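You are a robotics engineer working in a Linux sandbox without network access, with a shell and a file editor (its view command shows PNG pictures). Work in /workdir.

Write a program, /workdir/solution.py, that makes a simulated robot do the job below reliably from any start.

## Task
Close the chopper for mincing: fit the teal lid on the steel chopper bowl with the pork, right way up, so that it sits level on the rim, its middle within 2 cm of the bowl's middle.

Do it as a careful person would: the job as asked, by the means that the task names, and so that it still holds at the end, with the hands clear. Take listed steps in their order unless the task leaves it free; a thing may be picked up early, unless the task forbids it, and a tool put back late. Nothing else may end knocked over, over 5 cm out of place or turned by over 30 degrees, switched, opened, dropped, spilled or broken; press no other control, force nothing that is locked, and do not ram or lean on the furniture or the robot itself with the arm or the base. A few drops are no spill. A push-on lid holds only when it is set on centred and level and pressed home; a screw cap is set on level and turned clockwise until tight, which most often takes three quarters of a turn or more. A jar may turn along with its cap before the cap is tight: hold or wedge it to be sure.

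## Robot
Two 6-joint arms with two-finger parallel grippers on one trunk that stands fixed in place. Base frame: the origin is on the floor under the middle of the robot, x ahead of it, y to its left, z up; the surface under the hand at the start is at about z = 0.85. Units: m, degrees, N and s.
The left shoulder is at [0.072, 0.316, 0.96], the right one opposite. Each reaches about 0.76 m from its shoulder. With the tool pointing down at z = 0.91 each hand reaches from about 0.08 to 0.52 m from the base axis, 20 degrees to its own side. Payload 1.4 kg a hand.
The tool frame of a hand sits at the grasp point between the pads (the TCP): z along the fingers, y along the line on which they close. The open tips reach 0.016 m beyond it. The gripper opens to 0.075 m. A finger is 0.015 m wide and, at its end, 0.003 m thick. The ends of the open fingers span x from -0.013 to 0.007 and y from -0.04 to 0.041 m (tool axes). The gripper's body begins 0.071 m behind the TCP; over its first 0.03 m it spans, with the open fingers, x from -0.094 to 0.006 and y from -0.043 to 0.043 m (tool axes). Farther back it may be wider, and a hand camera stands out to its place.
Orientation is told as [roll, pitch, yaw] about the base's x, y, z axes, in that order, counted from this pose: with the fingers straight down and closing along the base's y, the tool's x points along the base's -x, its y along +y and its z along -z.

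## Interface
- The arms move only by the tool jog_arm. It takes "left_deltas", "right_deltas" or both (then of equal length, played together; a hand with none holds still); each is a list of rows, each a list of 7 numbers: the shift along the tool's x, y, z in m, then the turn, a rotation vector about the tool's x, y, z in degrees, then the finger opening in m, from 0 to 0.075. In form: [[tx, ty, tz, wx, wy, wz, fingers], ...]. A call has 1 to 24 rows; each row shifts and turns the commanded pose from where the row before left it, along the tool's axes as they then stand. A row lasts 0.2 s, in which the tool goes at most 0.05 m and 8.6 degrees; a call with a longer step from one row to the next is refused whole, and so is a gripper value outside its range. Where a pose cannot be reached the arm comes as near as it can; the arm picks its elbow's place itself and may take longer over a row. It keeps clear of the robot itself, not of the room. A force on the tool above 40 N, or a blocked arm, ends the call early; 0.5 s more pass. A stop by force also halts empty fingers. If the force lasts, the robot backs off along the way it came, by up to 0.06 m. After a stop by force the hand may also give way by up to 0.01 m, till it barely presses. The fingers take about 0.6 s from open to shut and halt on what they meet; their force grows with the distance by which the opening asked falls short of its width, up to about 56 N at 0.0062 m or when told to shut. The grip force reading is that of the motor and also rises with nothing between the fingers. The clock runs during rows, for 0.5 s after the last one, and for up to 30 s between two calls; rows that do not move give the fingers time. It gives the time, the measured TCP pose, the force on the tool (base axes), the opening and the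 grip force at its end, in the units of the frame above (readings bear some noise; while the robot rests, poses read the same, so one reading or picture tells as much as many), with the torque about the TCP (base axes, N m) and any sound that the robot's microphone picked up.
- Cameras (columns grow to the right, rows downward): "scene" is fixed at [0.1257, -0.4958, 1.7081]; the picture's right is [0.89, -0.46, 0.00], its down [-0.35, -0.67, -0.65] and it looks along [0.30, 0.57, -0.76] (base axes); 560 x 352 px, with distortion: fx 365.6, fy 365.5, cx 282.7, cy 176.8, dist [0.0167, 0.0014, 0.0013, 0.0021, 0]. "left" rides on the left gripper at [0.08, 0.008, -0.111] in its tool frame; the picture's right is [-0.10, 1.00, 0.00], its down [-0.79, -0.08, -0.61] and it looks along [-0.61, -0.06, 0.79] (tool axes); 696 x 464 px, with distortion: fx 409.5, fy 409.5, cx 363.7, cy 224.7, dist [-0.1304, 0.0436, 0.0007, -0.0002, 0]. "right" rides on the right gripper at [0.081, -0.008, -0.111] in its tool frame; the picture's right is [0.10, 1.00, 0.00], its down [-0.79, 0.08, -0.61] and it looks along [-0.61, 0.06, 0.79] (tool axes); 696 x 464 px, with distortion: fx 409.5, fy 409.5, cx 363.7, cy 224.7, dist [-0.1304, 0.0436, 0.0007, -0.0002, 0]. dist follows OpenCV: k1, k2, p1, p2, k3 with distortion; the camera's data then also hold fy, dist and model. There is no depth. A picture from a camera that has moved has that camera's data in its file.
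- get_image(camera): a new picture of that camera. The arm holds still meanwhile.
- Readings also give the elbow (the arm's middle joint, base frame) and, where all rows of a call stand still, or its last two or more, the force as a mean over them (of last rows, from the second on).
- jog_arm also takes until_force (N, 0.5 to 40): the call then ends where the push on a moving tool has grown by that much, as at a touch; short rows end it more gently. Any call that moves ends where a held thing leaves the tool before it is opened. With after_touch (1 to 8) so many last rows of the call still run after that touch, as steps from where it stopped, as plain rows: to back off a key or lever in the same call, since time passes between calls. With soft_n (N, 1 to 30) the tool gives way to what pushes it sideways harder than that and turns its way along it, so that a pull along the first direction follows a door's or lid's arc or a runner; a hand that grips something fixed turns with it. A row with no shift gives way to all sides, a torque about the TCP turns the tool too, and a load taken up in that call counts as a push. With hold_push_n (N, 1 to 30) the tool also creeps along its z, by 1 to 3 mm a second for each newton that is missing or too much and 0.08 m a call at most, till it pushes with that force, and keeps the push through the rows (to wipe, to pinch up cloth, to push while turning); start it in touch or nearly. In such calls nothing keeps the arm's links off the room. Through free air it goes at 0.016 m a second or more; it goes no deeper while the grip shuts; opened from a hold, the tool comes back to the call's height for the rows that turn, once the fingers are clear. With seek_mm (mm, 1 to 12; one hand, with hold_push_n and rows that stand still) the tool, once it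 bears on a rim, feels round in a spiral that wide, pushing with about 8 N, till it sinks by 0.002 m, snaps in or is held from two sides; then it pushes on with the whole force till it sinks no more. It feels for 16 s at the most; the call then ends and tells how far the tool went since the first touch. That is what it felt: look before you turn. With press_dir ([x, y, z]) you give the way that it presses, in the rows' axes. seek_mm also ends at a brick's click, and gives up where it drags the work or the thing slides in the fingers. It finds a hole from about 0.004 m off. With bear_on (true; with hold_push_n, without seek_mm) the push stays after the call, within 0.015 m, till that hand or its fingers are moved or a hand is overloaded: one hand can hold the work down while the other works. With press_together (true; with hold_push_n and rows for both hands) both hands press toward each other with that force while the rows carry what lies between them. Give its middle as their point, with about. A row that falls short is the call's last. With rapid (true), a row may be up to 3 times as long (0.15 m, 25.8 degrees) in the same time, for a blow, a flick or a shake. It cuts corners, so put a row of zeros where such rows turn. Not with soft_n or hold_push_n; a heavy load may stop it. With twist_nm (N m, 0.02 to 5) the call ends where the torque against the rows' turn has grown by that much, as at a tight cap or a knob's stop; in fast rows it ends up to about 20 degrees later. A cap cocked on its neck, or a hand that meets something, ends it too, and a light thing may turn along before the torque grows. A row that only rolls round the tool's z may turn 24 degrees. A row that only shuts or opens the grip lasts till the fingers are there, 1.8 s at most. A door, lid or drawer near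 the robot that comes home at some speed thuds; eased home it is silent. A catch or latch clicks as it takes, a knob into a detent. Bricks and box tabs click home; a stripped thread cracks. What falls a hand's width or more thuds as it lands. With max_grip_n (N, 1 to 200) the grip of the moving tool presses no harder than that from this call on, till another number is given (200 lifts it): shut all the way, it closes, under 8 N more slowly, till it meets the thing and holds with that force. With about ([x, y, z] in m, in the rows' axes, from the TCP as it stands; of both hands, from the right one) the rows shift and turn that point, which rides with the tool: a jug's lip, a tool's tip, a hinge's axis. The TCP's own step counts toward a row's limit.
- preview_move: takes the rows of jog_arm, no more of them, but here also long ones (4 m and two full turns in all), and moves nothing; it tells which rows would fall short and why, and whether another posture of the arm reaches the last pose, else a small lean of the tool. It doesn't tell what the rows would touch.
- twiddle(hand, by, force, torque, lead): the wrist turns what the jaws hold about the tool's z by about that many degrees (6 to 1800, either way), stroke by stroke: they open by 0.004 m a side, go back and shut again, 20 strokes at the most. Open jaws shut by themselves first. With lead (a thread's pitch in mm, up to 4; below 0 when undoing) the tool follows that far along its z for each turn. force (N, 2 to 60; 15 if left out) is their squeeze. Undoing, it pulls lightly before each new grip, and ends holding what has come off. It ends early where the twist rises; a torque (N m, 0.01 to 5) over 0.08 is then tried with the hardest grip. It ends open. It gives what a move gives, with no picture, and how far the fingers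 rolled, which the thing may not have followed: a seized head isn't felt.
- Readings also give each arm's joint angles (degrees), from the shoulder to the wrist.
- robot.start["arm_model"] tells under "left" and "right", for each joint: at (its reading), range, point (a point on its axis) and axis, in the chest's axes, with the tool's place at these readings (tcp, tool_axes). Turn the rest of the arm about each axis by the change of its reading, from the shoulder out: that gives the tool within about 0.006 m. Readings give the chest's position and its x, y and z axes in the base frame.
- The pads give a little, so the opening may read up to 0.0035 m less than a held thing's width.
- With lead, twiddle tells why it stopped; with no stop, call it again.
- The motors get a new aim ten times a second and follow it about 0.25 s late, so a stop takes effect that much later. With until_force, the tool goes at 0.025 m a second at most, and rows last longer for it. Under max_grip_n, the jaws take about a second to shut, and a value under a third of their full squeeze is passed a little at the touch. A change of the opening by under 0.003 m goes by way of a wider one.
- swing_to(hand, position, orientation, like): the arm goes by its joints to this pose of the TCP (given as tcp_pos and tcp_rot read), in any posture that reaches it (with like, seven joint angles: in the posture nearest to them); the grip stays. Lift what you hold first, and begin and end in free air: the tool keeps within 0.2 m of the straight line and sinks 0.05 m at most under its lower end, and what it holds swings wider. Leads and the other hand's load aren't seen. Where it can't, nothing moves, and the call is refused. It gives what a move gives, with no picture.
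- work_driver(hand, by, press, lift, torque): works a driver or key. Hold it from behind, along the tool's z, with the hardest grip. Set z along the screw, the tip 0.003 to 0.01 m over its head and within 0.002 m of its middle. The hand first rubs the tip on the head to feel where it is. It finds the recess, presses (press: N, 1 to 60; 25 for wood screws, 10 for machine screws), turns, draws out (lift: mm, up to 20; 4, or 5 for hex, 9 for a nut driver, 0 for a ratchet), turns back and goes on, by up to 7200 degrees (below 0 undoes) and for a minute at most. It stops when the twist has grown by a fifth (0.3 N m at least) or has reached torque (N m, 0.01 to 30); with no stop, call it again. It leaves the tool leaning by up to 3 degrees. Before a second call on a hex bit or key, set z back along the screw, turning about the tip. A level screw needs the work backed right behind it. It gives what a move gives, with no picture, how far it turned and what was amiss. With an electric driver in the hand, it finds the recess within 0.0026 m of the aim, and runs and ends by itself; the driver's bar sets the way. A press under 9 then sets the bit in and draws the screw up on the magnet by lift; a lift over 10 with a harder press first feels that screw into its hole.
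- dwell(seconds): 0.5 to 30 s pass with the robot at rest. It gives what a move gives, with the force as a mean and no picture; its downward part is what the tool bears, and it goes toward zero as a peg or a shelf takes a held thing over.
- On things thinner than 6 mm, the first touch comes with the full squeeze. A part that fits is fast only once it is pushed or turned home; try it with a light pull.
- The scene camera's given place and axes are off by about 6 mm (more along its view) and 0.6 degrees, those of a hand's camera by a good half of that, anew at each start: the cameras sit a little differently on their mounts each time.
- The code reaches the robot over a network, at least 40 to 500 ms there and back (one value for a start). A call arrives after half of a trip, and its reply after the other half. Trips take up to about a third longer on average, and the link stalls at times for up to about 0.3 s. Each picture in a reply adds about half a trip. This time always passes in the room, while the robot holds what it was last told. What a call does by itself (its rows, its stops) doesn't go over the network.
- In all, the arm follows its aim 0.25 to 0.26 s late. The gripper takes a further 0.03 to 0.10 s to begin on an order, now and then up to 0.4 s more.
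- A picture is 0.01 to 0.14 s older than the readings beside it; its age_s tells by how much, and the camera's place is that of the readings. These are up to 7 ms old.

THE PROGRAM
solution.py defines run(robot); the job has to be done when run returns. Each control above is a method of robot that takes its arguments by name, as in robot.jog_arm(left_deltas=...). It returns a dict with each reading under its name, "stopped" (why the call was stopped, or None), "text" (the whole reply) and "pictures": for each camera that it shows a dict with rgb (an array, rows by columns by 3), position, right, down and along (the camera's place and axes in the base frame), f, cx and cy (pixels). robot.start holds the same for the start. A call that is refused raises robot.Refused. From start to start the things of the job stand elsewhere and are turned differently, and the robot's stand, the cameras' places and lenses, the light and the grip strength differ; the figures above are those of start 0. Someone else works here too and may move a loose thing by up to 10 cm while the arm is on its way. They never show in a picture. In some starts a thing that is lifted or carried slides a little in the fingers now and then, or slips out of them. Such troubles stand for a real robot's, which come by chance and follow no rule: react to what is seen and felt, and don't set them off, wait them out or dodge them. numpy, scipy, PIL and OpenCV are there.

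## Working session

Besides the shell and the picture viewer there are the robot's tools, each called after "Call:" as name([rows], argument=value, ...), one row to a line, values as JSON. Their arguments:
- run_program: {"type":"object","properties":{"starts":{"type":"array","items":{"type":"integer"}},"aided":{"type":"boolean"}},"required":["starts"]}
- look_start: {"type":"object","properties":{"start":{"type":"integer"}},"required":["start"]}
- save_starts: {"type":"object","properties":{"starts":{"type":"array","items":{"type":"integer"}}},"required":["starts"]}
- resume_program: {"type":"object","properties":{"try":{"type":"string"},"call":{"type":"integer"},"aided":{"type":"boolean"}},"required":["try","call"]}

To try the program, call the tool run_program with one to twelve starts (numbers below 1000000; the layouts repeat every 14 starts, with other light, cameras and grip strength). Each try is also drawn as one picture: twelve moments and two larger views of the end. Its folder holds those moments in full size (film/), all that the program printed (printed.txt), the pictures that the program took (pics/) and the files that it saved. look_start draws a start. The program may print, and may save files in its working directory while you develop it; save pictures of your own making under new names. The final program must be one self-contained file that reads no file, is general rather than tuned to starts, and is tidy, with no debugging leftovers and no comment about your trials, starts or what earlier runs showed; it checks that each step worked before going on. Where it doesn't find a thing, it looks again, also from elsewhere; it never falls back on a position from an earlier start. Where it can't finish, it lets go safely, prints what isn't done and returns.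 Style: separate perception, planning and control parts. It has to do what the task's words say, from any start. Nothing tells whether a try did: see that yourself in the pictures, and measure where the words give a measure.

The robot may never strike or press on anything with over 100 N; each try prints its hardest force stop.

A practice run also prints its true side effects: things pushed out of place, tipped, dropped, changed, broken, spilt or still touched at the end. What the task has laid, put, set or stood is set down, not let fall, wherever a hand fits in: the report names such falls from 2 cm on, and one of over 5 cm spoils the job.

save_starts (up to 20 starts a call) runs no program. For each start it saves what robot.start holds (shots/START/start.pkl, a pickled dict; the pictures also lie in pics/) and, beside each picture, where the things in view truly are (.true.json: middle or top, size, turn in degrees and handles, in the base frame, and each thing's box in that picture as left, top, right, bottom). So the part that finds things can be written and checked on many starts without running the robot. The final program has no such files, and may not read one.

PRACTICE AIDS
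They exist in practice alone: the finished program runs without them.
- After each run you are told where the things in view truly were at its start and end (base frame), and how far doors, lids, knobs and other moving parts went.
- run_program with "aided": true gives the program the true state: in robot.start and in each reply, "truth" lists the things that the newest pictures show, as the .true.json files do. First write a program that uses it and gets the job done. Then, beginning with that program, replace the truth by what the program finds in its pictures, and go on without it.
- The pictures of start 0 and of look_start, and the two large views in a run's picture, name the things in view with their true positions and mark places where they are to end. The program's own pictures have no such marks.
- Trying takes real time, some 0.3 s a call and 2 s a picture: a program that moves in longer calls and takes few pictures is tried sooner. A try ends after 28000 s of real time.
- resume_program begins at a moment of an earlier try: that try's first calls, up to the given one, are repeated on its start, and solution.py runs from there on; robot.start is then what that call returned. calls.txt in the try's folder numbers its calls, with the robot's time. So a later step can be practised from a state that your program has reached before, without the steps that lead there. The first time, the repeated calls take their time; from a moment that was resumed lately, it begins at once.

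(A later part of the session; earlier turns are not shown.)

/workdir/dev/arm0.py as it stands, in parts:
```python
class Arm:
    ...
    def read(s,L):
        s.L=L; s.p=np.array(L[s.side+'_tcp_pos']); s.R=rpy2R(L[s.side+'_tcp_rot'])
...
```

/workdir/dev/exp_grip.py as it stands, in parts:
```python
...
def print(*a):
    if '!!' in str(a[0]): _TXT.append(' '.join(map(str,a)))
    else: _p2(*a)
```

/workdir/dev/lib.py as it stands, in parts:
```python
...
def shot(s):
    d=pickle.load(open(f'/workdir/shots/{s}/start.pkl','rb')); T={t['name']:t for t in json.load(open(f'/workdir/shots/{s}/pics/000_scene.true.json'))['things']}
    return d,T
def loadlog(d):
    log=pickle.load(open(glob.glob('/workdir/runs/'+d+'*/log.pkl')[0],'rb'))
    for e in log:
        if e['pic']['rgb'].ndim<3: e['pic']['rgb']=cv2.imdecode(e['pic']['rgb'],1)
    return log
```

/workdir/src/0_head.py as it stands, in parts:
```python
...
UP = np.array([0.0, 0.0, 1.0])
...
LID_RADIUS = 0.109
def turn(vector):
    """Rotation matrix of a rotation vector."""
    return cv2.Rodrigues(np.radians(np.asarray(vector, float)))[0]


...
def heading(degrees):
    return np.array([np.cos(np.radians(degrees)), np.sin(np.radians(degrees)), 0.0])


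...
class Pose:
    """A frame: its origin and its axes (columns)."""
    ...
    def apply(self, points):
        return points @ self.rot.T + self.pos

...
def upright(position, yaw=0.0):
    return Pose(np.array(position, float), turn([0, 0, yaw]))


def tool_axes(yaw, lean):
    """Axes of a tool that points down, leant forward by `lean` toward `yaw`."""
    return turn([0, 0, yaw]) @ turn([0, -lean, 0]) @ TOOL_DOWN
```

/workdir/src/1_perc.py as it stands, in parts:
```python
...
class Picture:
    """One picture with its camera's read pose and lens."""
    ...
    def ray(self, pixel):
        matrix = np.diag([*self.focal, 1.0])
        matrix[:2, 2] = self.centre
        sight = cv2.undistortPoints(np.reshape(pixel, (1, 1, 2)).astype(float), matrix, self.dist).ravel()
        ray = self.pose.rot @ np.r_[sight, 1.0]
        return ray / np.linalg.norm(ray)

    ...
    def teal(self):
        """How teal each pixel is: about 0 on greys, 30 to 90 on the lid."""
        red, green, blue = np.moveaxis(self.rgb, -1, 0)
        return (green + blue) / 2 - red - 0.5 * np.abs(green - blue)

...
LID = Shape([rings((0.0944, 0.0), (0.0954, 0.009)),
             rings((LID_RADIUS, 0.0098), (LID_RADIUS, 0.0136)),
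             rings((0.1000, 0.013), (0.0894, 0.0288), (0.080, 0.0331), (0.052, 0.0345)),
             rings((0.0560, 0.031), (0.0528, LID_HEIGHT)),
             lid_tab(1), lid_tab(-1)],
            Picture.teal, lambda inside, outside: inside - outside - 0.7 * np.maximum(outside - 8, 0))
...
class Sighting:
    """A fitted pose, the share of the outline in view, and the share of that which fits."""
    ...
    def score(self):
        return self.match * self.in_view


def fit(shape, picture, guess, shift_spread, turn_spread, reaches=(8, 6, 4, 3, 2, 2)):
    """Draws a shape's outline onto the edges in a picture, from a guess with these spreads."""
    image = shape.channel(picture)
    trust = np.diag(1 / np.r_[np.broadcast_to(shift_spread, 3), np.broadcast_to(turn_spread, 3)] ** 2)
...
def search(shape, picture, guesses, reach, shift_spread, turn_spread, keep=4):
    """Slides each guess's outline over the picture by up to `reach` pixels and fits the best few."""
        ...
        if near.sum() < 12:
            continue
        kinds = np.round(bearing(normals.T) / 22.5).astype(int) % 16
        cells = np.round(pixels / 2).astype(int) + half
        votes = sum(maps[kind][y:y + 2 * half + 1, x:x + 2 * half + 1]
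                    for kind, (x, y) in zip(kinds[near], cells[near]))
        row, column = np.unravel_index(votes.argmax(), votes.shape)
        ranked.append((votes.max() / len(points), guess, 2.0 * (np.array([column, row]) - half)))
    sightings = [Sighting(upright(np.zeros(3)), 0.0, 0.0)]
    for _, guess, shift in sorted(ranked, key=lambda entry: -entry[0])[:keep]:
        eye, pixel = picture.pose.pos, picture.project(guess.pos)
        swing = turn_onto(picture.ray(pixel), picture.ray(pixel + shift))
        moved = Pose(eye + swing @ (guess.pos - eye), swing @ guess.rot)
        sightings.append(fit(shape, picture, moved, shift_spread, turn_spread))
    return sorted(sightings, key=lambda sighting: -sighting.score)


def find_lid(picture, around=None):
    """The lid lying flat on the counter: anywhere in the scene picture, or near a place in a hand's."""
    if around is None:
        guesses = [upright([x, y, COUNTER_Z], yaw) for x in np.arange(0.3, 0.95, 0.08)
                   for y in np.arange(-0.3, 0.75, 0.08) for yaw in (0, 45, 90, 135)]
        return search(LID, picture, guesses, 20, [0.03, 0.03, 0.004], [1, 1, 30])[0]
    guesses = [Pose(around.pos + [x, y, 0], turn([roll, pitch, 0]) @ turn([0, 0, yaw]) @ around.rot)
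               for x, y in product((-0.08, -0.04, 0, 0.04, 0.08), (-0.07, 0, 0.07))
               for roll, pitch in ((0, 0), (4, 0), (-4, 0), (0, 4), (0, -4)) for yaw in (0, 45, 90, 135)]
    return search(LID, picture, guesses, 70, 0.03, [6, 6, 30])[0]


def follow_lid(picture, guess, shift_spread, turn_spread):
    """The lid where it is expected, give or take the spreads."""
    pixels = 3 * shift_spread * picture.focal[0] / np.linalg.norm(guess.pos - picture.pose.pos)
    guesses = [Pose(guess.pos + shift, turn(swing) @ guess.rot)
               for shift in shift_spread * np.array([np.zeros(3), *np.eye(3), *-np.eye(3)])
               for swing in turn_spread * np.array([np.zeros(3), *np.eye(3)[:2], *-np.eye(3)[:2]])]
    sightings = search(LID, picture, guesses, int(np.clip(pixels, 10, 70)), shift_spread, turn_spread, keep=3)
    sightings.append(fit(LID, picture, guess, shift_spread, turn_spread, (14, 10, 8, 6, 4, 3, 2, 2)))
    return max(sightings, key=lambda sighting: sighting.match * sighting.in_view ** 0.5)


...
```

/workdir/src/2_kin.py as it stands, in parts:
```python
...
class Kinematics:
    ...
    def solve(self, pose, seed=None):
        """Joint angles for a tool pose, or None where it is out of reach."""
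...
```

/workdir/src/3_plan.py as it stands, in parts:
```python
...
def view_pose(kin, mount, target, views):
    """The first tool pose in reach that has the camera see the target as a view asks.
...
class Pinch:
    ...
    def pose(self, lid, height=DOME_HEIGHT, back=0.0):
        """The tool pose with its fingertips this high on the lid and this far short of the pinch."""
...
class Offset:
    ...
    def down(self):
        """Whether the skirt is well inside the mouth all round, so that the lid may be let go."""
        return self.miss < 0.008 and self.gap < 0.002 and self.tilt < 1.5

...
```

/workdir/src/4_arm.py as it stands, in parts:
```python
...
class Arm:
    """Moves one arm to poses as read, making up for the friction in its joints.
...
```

View /workdir/v/m.png

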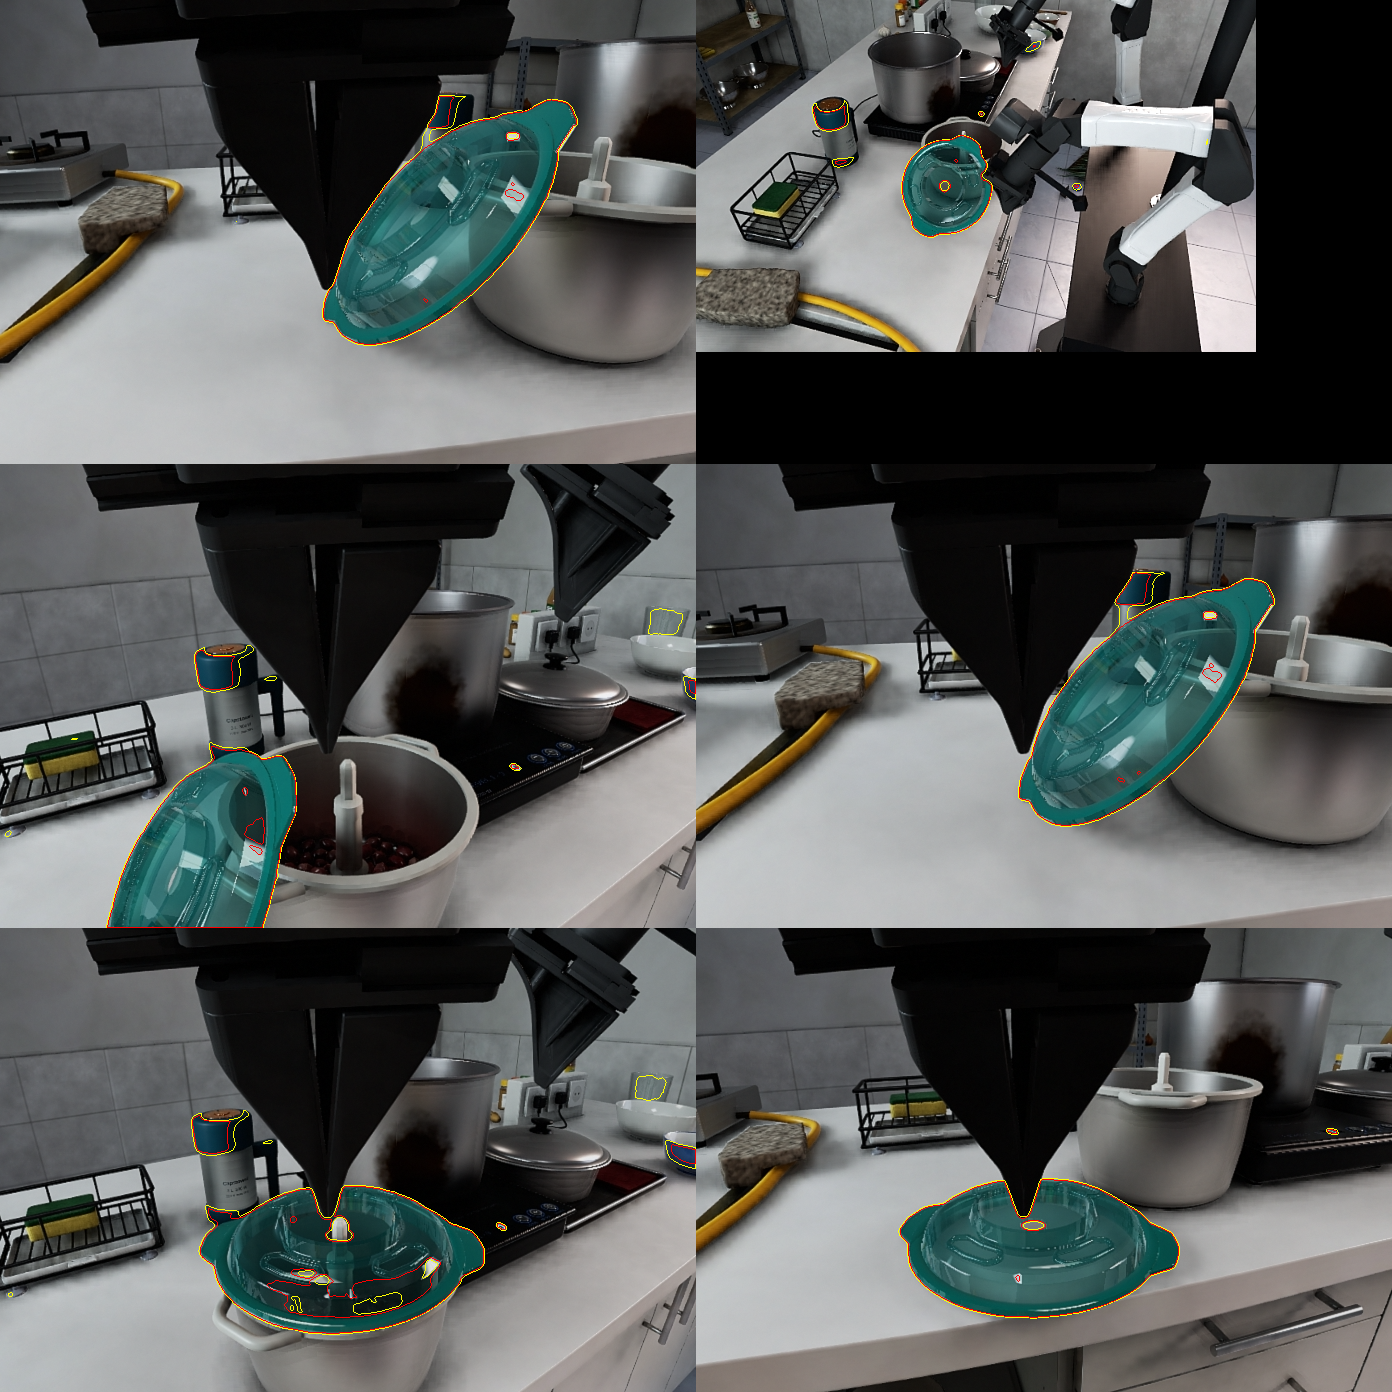

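```bash
cd /workdir/dev; cat > t11.py <<'E'
from lib import *
F=Arm.FRICTION
for d in ['008_start2','008_start4','008_start6','008_start7','010_start2','010_start7']:
    mv=[m for m in pickle.load(open(f'/workdir/runs/{d}/mv.pkl','rb')) if m['side']=='left' and m['done']]
    print(d,len(mv))
    for name,sel in (('rev',lambda w,s:(abs(w)>0.15)&(np.sign(w)*s<-0.7*F)),('same',lambda w,s:(abs(w)>0.15)&(np.sign(w)*s>0.7*F)),('tiny',lambda w,s:abs(w)<0.06)):
        out=[]
        for j in range(6):
            v=[(m['q1']-m['goal'])[j]*np.sign((m['goal']-m['q0'])[j]) for m in mv if sel(m['goal']-m['q0'],m['s0'])[j] and np.abs(m['goal']-m['q0']).max()<4]
            out.append(f"{np.median(v):5.2f}±{np.std(v):.2f}({len(v)})" if v else '   -   ')
        print('  ',name,' '.join(out))
mv=[m for m in pickle.load(open(f'/workdir/runs/008_start7/mv.pkl','rb')) if m['side']=='left']
for m in mv[6:]: print(m['call'],'way',m['goal']-m['q0'],'s0',m['s0'][1:4],'over',m['q1']-m['goal'],np.round(m['err']*1000,1))
E
python3 t11.py
```

```text
008_start2 31
   rev    -       -    -0.36±0.16(3) -0.10±0.14(3)    -       -   
   same -0.02±0.02(2)  0.07±0.18(12) -0.01±0.23(14) -0.01±0.42(11) -0.02±0.12(4)  0.17±0.23(6)
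   tiny  0.02±0.08(11)  0.02±0.05(2)    -    -1.10±0.00(1) -0.09±0.22(5) -0.00±0.05(3)
008_start4 32
   rev    -    -0.15±0.00(1) -0.08±0.34(2) -0.08±0.51(4)    -       -   
   same -0.04±0.12(3)  0.03±0.12(10)  0.01±0.28(9) -0.16±0.43(10) -0.18±0.11(7) -0.13±0.25(3)
   tiny  0.02±0.06(8) -0.10±0.07(2) -0.09±0.00(1)    -    -0.02±0.19(6) -0.02±0.15(10)
008_start6 206
   rev  0.14±0.03(3) -0.06±0.15(5) -0.26±0.35(11)  0.03±0.36(14) -0.26±0.00(1)  0.25±0.00(1)
   same -0.05±0.12(13)  0.03±0.34(47)  0.02±0.37(53) -0.16±0.62(54) -0.07±0.21(43) -0.03±0.22(23)
   tiny  0.04±0.09(36)  0.01±0.07(11) -0.06±0.22(3)  0.04±0.42(9)  0.03±0.21(23) -0.05±0.10(27)
008_start7 33
   rev  0.06±0.06(2) -0.15±0.00(1) -0.42±0.01(2)    -       -       -   
   same    -    -0.06±0.24(13) -0.09±0.42(12) -0.30±0.50(14) -0.09±0.12(4) -0.33±0.18(6)
   tiny -0.02±0.05(10)  0.08±0.02(3)  0.32±0.00(1)  0.07±0.00(1)  0.00±0.13(9)  0.02±0.19(6)
010_start2 274
   rev -0.01±0.00(1) -0.11±0.12(13)  0.09±0.33(15)  0.18±0.45(20) -0.18±0.11(3)    -   
   same  0.06±0.16(16)  0.01±0.17(84)  0.07±0.20(70) -0.05±0.57(72)  0.00±0.26(51) -0.08±0.15(26)
   tiny -0.02±0.09(46) -0.03±0.07(8) -0.07±0.13(14)  0.15±0.43(5) -0.06±0.16(35) -0.02±0.12(49)
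010_start7 283
   rev  0.08±0.08(2) -0.27±0.10(10) -0.23±0.34(18)  0.10±0.58(15) -0.16±0.00(1) -0.28±0.00(1)
   same -0.02±0.14(11)  0.00±0.16(93)  0.08±0.28(66) -0.12±0.64(77)  0.04±0.22(41)  0.12±0.19(23)
   tiny -0.02±0.06(64) -0.01±0.08(14)  0.11±0.17(12) -0.03±0.20(4) -0.06±0.13(48) -0.00±0.12(54)
17 way [ 0.15 -0.08  0.41 -0.07  0.33  0.05] s0 [ 0.5   0.03 -0.25] over [ 0.11  0.03 -0.31 -0.08 -0.1   0.03] [ 1.9 -0.8  2.2]
19 way [  0.14  13.4  -21.45   8.57   0.73  -0.59] s0 [-0.58  0.38 -0.17] over [ 0.01 -0.39  0.12 -0.16 -0.03  0.07] [ 0.2 -0.2  3.4]
20 way [-0.01  0.38 -0.12  0.16  0.03 -0.07] s0 [ 0.58 -0.38  0.25] over [ 0.05  0.29 -0.46  0.46  0.03 -0.03] [ 0.6 -0.3 -1. ]
22 way [-0.05  0.35  2.48 -3.78 -0.03  0.11] s0 [ 0.29  0.08 -0.21] over [-0.    0.13 -0.13  0.14  0.08 -0.07] [ 0.   0.3 -0.8]
23 way [ 0.04  0.42  0.67 -1.23 -0.04  0.09] s0 [ 0.45  0.38 -0.25] over [-0.03  0.22 -0.09  0.01 -0.03 -0.13] [ 0.1  0.3 -1.6]
24 way [ 0.05  0.06  0.35 -0.55  0.05  0.14] s0 [ 0.36  0.38 -0.25] over [ 0.01  0.09 -0.39  0.45  0.   -0.11] [0.4 0.1 0.6]
25 way [ 0.01  0.2   0.64 -0.99  0.02  0.12] s0 [ 0.27  0.38 -0.25] over [-0.02  0.21  0.19 -0.25 -0.03 -0.13] [-0.4  0.2 -2.6]
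26 way [ 0.05  0.09  0.05 -0.29  0.05  0.14] s0 [0.37 0.19 0.  ] over [-0.06  0.05  0.32 -0.88 -0.1   0.4 ] [1.  0.3 0. ]
27 way [ 0.09  0.25 -0.08  0.35  0.12 -0.39] s0 [ 0.53 -0.13  0.25] over [-0.03 -0.06 -0.04 -0.49  0.06  0.3 ] [1.5 0.6 2.5]
30 way [-0.   -1.95 -2.82  4.78 -0.   -0.  ] s0 [ 0.58 -0.34  0.25] over [0.11 1.19 0.49 0.84 0.36 0.  ] [ -5.   -1.4 -18.1]
31 way [-0.11 -1.19 -0.49 -0.84 -0.36 -0.  ] s0 [-0.58 -0.38 -0.25] over [-0.11  0.38  0.13  1.35  0.09 -0.49] [-4.9  0.6 -9. ]
32 way [ 0.11 -0.38 -0.13 -1.35 -0.09  0.49] s0 [-0.58 -0.38 -0.25] over [ 0.11  0.19  0.05  0.71  0.09 -0.37] [-2.1 -1.1 -4.5]
34 way [ -0.49  -2.9  -30.1   30.98  -1.12   0.99] s0 [-0.58 -0.38 -0.25] over [-0.06 -2.92  2.46 -1.68  0.14 -0.18] [-6.4 -0.5 15.9]
35 way [ 0.06  2.92 -2.46  1.68 -0.14  0.18] s0 [ 0.58 -0.38  0.25] over [ 0.07 -0.66  0.98 -0.61 -0.25  0.1 ] [-1.1 -1.9  1.3]
38 way [30.57 -8.92 12.02 -1.17 -0.11 -0.74] s0 [ 0.58 -0.38  0.25] over [ 0.14 -1.36  0.61  0.06  0.53 -0.82] [-4.   2.   7.7]
39 way [-0.14  1.36 -0.61 -0.06 -0.53  0.82] s0 [ 0.58 -0.23 -0.25] over [-0.02 -0.13  0.33  0.05  0.24 -0.44] [-0.6  1.5 -1.5]
42 way [ 0.39  0.57  2.68 -3.66 -0.36  1.34] s0 [ 0.58 -0.38 -0.25] over [ 0.    0.14 -0.4   0.53 -0.11 -0.38] [-0.3  0.   0. ]
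44 way [ 0.16 -0.66  5.25 -4.88 -0.07  0.41] s0 [ 0.44  0.38 -0.25] over [ 0.04  0.77 -0.47  0.37 -0.16  0.33] [ 1.  -1.4 -4.7]
45 way [-0.04 -0.76  0.47 -0.37  0.16 -0.33] s0 [-0.58  0.38 -0.25] over [-0.03 -0.04  0.01 -0.09  0.01  0.27] [0.2 0.1 0.6]
47 way [-0.06 -0.06  2.28 -1.98 -0.07 -0.01] s0 [-0.54  0.37 -0.16] over [-0.13 -0.04  0.07 -0.19 -0.22 -0.03] [0.4 0.6 0.4]
49 way [-0.14  0.19  1.55 -1.42 -0.09 -0.11] s0 [-0.5   0.31 -0.06] over [ 0.04 -0.15 -0.09 -0.17 -0.17 -0.  ] [ 0.2 -1.   2.6]
51 way [-0.11  0.18  1.89 -1.75  0.04 -0.27] s0 [ 0.58  0.38 -0.08] over [ 0.01 -0.07 -0.28 -0.15 -0.1   0.15] [ 1.  -0.8  3.3]
54 way [-0.04 -2.1  -5.05  7.15 -0.04 -0.02] s0 [ 0.58  0.38 -0.1 ] over [-0.01 -0.59  0.44 -1.37  0.02  0.05] [ 1.5 -0.3  6.5]
55 way [ 0.01  0.59 -0.45  1.37 -0.02 -0.05] s0 [ 0.01 -0.38  0.25] over [-0.02 -0.46 -0.85  0.59 -0.1   0.03] [-0.7  0.   8.8]
56 way [ 0.02  0.46  0.85 -0.59  0.1  -0.03] s0 [ 0.58  0.38 -0.25] over [-0.05 -0.08 -0.18  0.46 -0.16 -0.01] [-1.   0.3  0.7]
57 way [ -0.33 -15.47  15.14   0.15  -0.17  -0.19] s0 [ 0.58  0.38 -0.25] over [-0.06  0.26 -0.84  0.04 -0.18  0.13] [ 2.2 -0.7  4.2]
58 way [-20.84 -26.28  13.12  28.36   2.26  -6.93] s0 [-0.58  0.38  0.21] over [-0.13 -0.49  0.16  0.24 -0.07 -0.16] [-2.3  0.4  0.8]
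```

```bash
cd /workdir/dev; cat > t12.py <<'E'
from lib import *
d,T=shot(0)
class R: start=d
arm=Arm(R,'left'); kin=arm.kin
print(kin.low,kin.high,kin.home)
for tz in (0.85,0.98):
  for r in (0.30,0.38,0.45,0.55,0.65,0.75):
    tgt=kin.shoulder*[1,1,0]+[r,0,tz]; row=[]
    for descent in (20,28,34,40,46,52):
        dist=max((1.135-tz)/np.sin(np.radians(descent)),0.36)
        p=view_pose(kin,arm.mount,tgt,[(0,descent,dist,(0,-0.28))])
        row.append(f"{descent}:d{dist:.2f} "+('   --      ' if p is None else f"r{p.pos[0]-kin.shoulder[0]:.2f} z{p.pos[2]:.2f}"))
    print(tz,r,' | '.join(row))
for z in (1.05,1.08,1.12):
  for r in (0.15,0.2,0.25,0.3,0.4,0.5,0.6):
    print(z,r,[L for L in range(0,90,5) if kin.solve(Pose(kin.shoulder*[1,1,0]+[r,0,z],tool_axes(0,L))) is not None])
E
python3 t12.py
```

```text
[-145.   -85.    20.   -85.5    5.  -115. ] [170.5 115.5 172.5  85.5 175.5 115.5] [-52.64  26.14  94.26  58.9   90.5  -52.48]
0.85 0.3 20:d0.83    --       | 28:d0.61    --       | 34:d0.51    --       | 40:d0.44    --       | 46:d0.40 r0.14 z1.06 | 52:d0.36 r0.19 z1.05
0.85 0.38 20:d0.83    --       | 28:d0.61    --       | 34:d0.51    --       | 40:d0.44 r0.16 z1.07 | 46:d0.40 r0.22 z1.06 | 52:d0.36 r0.27 z1.05
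0.85 0.45 20:d0.83    --       | 28:d0.61    --       | 34:d0.51 r0.16 z1.09 | 40:d0.44 r0.23 z1.07 | 46:d0.40 r0.29 z1.06 | 52:d0.36 r0.34 z1.05
0.85 0.55 20:d0.83    --       | 28:d0.61 r0.15 z1.10 | 34:d0.51 r0.26 z1.09 | 40:d0.44 r0.33 z1.07 | 46:d0.40 r0.39 z1.06 | 52:d0.36    --      
0.85 0.65 20:d0.83    --       | 28:d0.61 r0.25 z1.10 | 34:d0.51 r0.36 z1.09 | 40:d0.44 r0.43 z1.07 | 46:d0.40    --       | 52:d0.36    --      
0.85 0.75 20:d0.83    --       | 28:d0.61 r0.35 z1.10 | 34:d0.51 r0.46 z1.09 | 40:d0.44    --       | 46:d0.40    --       | 52:d0.36    --      
0.98 0.3 20:d0.45    --       | 28:d0.36 r0.12 z1.12 | 34:d0.36    --       | 40:d0.36    --       | 46:d0.36    --       | 52:d0.36    --      
0.98 0.38 20:d0.45    --       | 28:d0.36 r0.20 z1.12 | 34:d0.36 r0.21 z1.13 | 40:d0.36    --       | 46:d0.36    --       | 52:d0.36    --      
0.98 0.45 20:d0.45 r0.16 z1.12 | 28:d0.36 r0.27 z1.12 | 34:d0.36 r0.28 z1.13 | 40:d0.36    --       | 46:d0.36    --       | 52:d0.36    --      
0.98 0.55 20:d0.45 r0.26 z1.12 | 28:d0.36 r0.37 z1.12 | 34:d0.36 r0.38 z1.13 | 40:d0.36    --       | 46:d0.36    --       | 52:d0.36    --      
0.98 0.65 20:d0.45 r0.36 z1.12 | 28:d0.36 r0.47 z1.12 | 34:d0.36    --       | 40:d0.36    --       | 46:d0.36    --       | 52:d0.36    --      
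0.98 0.75 20:d0.45 r0.46 z1.12 | 28:d0.36    --       | 34:d0.36    --       | 40:d0.36    --       | 46:d0.36    --       | 52:d0.36    --      
1.05 0.15 [15, 20, 25, 30, 35, 40, 45, 50, 55, 60, 65, 70]
1.05 0.2 [10, 15, 20, 25, 30, 35, 40, 45, 50, 55, 60, 65, 70, 75, 80]
1.05 0.25 [10, 15, 20, 25, 30, 35, 40, 45, 50, 55, 60, 65, 70, 75, 80, 85]
1.05 0.3 [10, 15, 20, 25, 30, 35, 40, 45, 50, 55, 60, 65, 70, 75, 80, 85]
1.05 0.4 [20, 25, 30, 35, 40, 45, 50, 55, 60, 65, 70, 75, 80, 85]
1.05 0.5 [30, 35, 40, 45, 50, 55, 60, 65, 70, 75, 80, 85]
1.05 0.6 [50, 55, 60, 65, 70, 75, 80, 85]
1.08 0.15 [25, 30, 35, 40, 45, 50, 55, 60, 65, 70]
1.08 0.2 [20, 25, 30, 35, 40, 45, 50, 55, 60, 65, 70, 75, 80, 85]
1.08 0.25 [15, 20, 25, 30, 35, 40, 45, 50, 55, 60, 65, 70, 75, 80, 85]
1.08 0.3 [15, 20, 25, 30, 35, 40, 45, 50, 55, 60, 65, 70, 75, 80, 85]
1.08 0.4 [25, 30, 35, 40, 45, 50, 55, 60, 65, 70, 75, 80, 85]
1.08 0.5 [35, 40, 45, 50, 55, 60, 65, 70, 75, 80, 85]
1.08 0.6 [55, 60, 65, 70, 75, 80, 85]
1.12 0.15 [35, 40, 45, 50, 55, 60, 65, 70, 80]
1.12 0.2 [30, 35, 40, 45, 50, 55, 60, 65, 70, 75, 80, 85]
1.12 0.25 [25, 30, 35, 40, 45, 50, 55, 60, 65, 70, 75, 80, 85]
1.12 0.3 [25, 30, 35, 40, 45, 50, 55, 60, 65, 70, 75, 80, 85]
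1.12 0.4 [30, 35, 40, 45, 50, 55, 60, 65, 70, 75, 80, 85]
1.12 0.5 [45, 50, 55, 60, 65, 70, 75, 80, 85]
1.12 0.6 [60, 65, 70, 75, 80, 85]
```

```bash
cd /workdir; python3 - <<'E'
p='/workdir/src/1_perc.py'; s=open(p).read()
a=s.index("def find_lid"); b=s.index("def follow_lid")
s=s[:a]+'''def teal_patches(picture):
    """The middles of the largest teal patches, each as far off as a lid of its size would be."""
    _, green, blue = np.moveaxis(cv2.GaussianBlur(picture.rgb, (0, 0), 1.5), -1, 0)
    mask = (cv2.GaussianBlur(picture.teal(), (0, 0), 1.5) > 12) & (green > 0.8 * blue)
    contours = cv2.findContours(mask.astype(np.uint8), cv2.RETR_EXTERNAL, cv2.CHAIN_APPROX_NONE)[0]
    for contour in sorted(contours, key=cv2.contourArea, reverse=True)[:3]:
        if cv2.contourArea(contour) > 0.003 * picture.focal[0] ** 2:
            rays = np.array([picture.ray(pixel) for pixel in cv2.convexHull(contour)[:, 0]])
            cosines = rays @ rays.T
            middle = rays[list(np.unravel_index(cosines.argmin(), cosines.shape))].mean(axis=0)
            distance = 1.08 * LID_RADIUS / np.sin(np.arccos(cosines.min()) / 2)
            yield picture.pose.pos + distance * middle / np.linalg.norm(middle)


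def find_lid(picture):
    """The lid anywhere in a picture: flat, leaning or upside down."""
    turns = [turn(tilt * heading(way)) @ turn([0, 0, yaw])
             for tilt, count in ((0, 1), (12, 6), (27, 10), (42, 14), (57, 16), (168, 6), (180, 1))
             for way in np.arange(count) * 360 / count for yaw in (0, 45, 90, 135)]
    best = NOTHING
    for middle in teal_patches(picture):
        line = middle - picture.pose.pos
        guesses = [Pose(middle + farther * line - 0.018 * rot[:, 2], rot) for rot in turns for farther in (-0.05, 0.03)]
        distance = np.linalg.norm(line)
        sightings = search(LID, picture, guesses, int(0.03 * picture.focal[0] / distance) + 4,
                           0.06 * distance, [10, 10, 30], keep=12)
        best = max(best, *sightings, key=likelihood)
        if best.score > 0.7:
            break
    return best


def likelihood(sighting):
    """An outline seen from above is much like one seen from below, so the flatter pose is preferred."""
    return sighting.score - 0.15 * np.sin(np.radians(sighting.pose.tilt))


'''+s[b:]
s=s.replace('''        return self.match * self.in_view

''','''        return self.match * self.in_view


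NOTHING = Sighting(upright(np.zeros(3)), 0.0, 0.0)

''')
s=s.replace("sightings = [Sighting(upright(np.zeros(3)), 0.0, 0.0)]","sightings = [NOTHING]")
open(p,'w').write(s)
E
cd dev; cat > t13.py <<'E'
from lib import *
import multiprocessing as mp
items=[]
for s in range(20):
    d,T=shot(s); items.append((f's{s}',d['pictures']['scene'],T['teal chopper lid']))
for d in ['007_start3','008_start6','008_start7','009_start2']:
    last=None
    for i,e in enumerate(loadlog(d)):
        last=e['truth'].get('teal chopper lid',last)
        if e.get('tag')=='find_lid' and last: items.append((f"{d}/{i}{e['cam'][0]}",e['pic'],last))
def f(it):
    n,p,t=it; pic=Picture(p); t0=time.time(); s=find_lid(pic)
    return f"{n} v{s.in_view:.2f} m{s.match:.2f} err {np.round((s.pose.apply(0.021*UP)-t['centre'])*1000)} tilt {s.pose.tilt:.0f}/{t['tilt']} {time.time()-t0:.1f}s"
cv2.setNumThreads(1)
with mp.Pool(2) as P:
    for r in P.imap(f,items): print(r)
E
OMP_NUM_THREADS=1 OPENBLAS_NUM_THREADS=1 python3 t13.py
```

```text
s0 v1.00 m0.86 err [ -7.  -2. -34.] tilt 179/0 0.7s
s1 v1.00 m1.00 err [-0. -6. -9.] tilt 0/0 0.7s
s2 v1.00 m1.00 err [ -3.   6. -25.] tilt 179/0 0.7s
s3 v1.00 m1.00 err [ -7. -11. -15.] tilt 179/0 0.7s
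s4 v1.00 m1.00 err [  7.  -7. -30.] tilt 180/0 0.7s
s5 v0.85 m0.94 err [-0. -9. -6.] tilt 1/0 0.7s
s6 v1.00 m1.00 err [  6.  -2. -15.] tilt 179/0 0.7s
s7 v1.00 m0.94 err [  7.  -4. -22.] tilt 179/0 0.7s
s8 v1.00 m0.93 err [ -8.  15. -11.] tilt 3/0 0.7s
s9 v1.00 m1.00 err [ -9. -31.  -6.] tilt 1/0 0.7s
s10 v1.00 m0.94 err [  8.  -0. -21.] tilt 180/0 0.7s
s11 v0.94 m1.00 err [-2. -5.  4.] tilt 1/0 0.7s
s12 v1.00 m1.00 err [-2.  9.  3.] tilt 0/0 0.7s
s13 v0.76 m1.00 err [-0.  5. -0.] tilt 0/0 0.7s
s14 v1.00 m0.89 err [10. -4. -6.] tilt 0/0 0.7s
s15 v1.00 m0.92 err [-16.  10. -15.] tilt 1/0 0.7s
s16 v1.00 m0.91 err [ 16.   6. -17.] tilt 180/0 0.7s
s17 v1.00 m1.00 err [ 14.  -4. -20.] tilt 179/0 0.8s
s18 v1.00 m1.00 err [  6.   5. -21.] tilt 180/0 0.7s
s19 v1.00 m0.89 err [ 11.  23. -18.] tilt 179/0 0.8s
007_start3/3s v1.00 m1.00 err [ -8. -11.   3.] tilt 1/0 0.7s
007_start3/4l v1.00 m0.93 err [13.  0. 15.] tilt 2/0 0.9s
007_start3/9l v1.00 m0.87 err [13.  5. 12.] tilt 6/5 0.8s
007_start3/10l v1.00 m0.93 err [13.  7. 14.] tilt 6/5 0.8s
008_start6/3s v1.00 m0.89 err [  7.  -4. -18.] tilt 179/0 0.7s
008_start6/4l v1.00 m0.95 err [-5. -8. -5.] tilt 3/0 0.8s
008_start6/21l v1.00 m0.94 err [-6. -1. -4.] tilt 2/0 0.8s
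008_start6/26l v1.00 m0.85 err [-8. -9. -6.] tilt 46/48 0.8s
008_start6/27s v1.00 m0.93 err [ 2.  3. 11.] tilt 48/48 0.7s
008_start6/28l v0.54 m0.94 err [13. -1. -3.] tilt 45/48 0.8s
008_start6/29l v0.76 m0.99 err [-11.  -4.  -8.] tilt 46/48 0.9s
008_start6/30l v1.00 m0.32 err [ 734. -448.  -51.] tilt 52/48 1.7s
008_start6/31l v1.00 m0.98 err [-13. -15. -11.] tilt 46/48 0.8s
008_start6/32l v0.43 m0.43 err [ 148. -123. -201.] tilt 25/48 0.9s
008_start6/33l v0.00 m0.00 err [-482. -179. -928.] tilt 0/48 0.0s
008_start6/34l v0.00 m0.00 err [-482. -179. -928.] tilt 0/48 0.0s
008_start6/35l v0.00 m0.00 err [-482. -179. -928.] tilt 0/48 0.0s
008_start6/36l v0.51 m0.61 err [ 238. -102. -188.] tilt 36/48 0.8s
008_start6/37l v0.45 m0.64 err [ 539. -218. -527.] tilt 31/48 0.8s
008_start6/38l v0.00 m0.00 err [-482. -179. -928.] tilt 0/48 0.0s
008_start6/39l v1.00 m0.71 err [-2. -5. -3.] tilt 46/48 0.8s
008_start6/40l v0.79 m0.29 err [ 87. -44.  -4.] tilt 37/48 0.9s
008_start6/41l v1.00 m0.42 err [ 327.  -46. -218.] tilt 28/48 0.8s
008_start6/42l v1.00 m0.91 err [-8. -8. -7.] tilt 46/48 0.8s
008_start6/43s v1.00 m0.93 err [ 2.  3. 12.] tilt 47/48 0.7s
008_start6/44l v1.00 m0.48 err [1401. -320.  145.] tilt 44/0 1.5s
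008_start6/45l v0.41 m0.90 err [ 253.  -82. -216.] tilt 41/0 0.8s
008_start6/46l v0.44 m0.98 err [-12.   2.  -6.] tilt 2/0 1.6s
008_start6/47l v1.00 m0.93 err [-7. -6. -5.] tilt 3/0 0.8s
008_start6/64l v1.00 m0.92 err [-7. -1. -4.] tilt 2/0 0.8s
008_start6/69l v1.00 m0.93 err [-8. -7. -7.] tilt 3/0 0.8s
008_start6/74l v1.00 m0.91 err [ -5. -10.  -6.] tilt 3/0 0.8s
008_start6/78l v1.00 m0.91 err [-5. -9. -5.] tilt 3/0 0.8s
008_start7/3s v1.00 m0.94 err [  7.  -5. -22.] tilt 179/0 0.7s
008_start7/4l v1.00 m0.88 err [10.  3. 16.] tilt 5/0 0.8s
009_start2/0l v1.00 m0.95 err [-0. -3. -1.] tilt 2/0 0.8s
009_start2/4l v1.00 m0.95 err [ 0. -3. -2.] tilt 2/0 0.8s
009_start2/9l v1.00 m0.91 err [ 0. -1. -1.] tilt 4/2 0.8s
```

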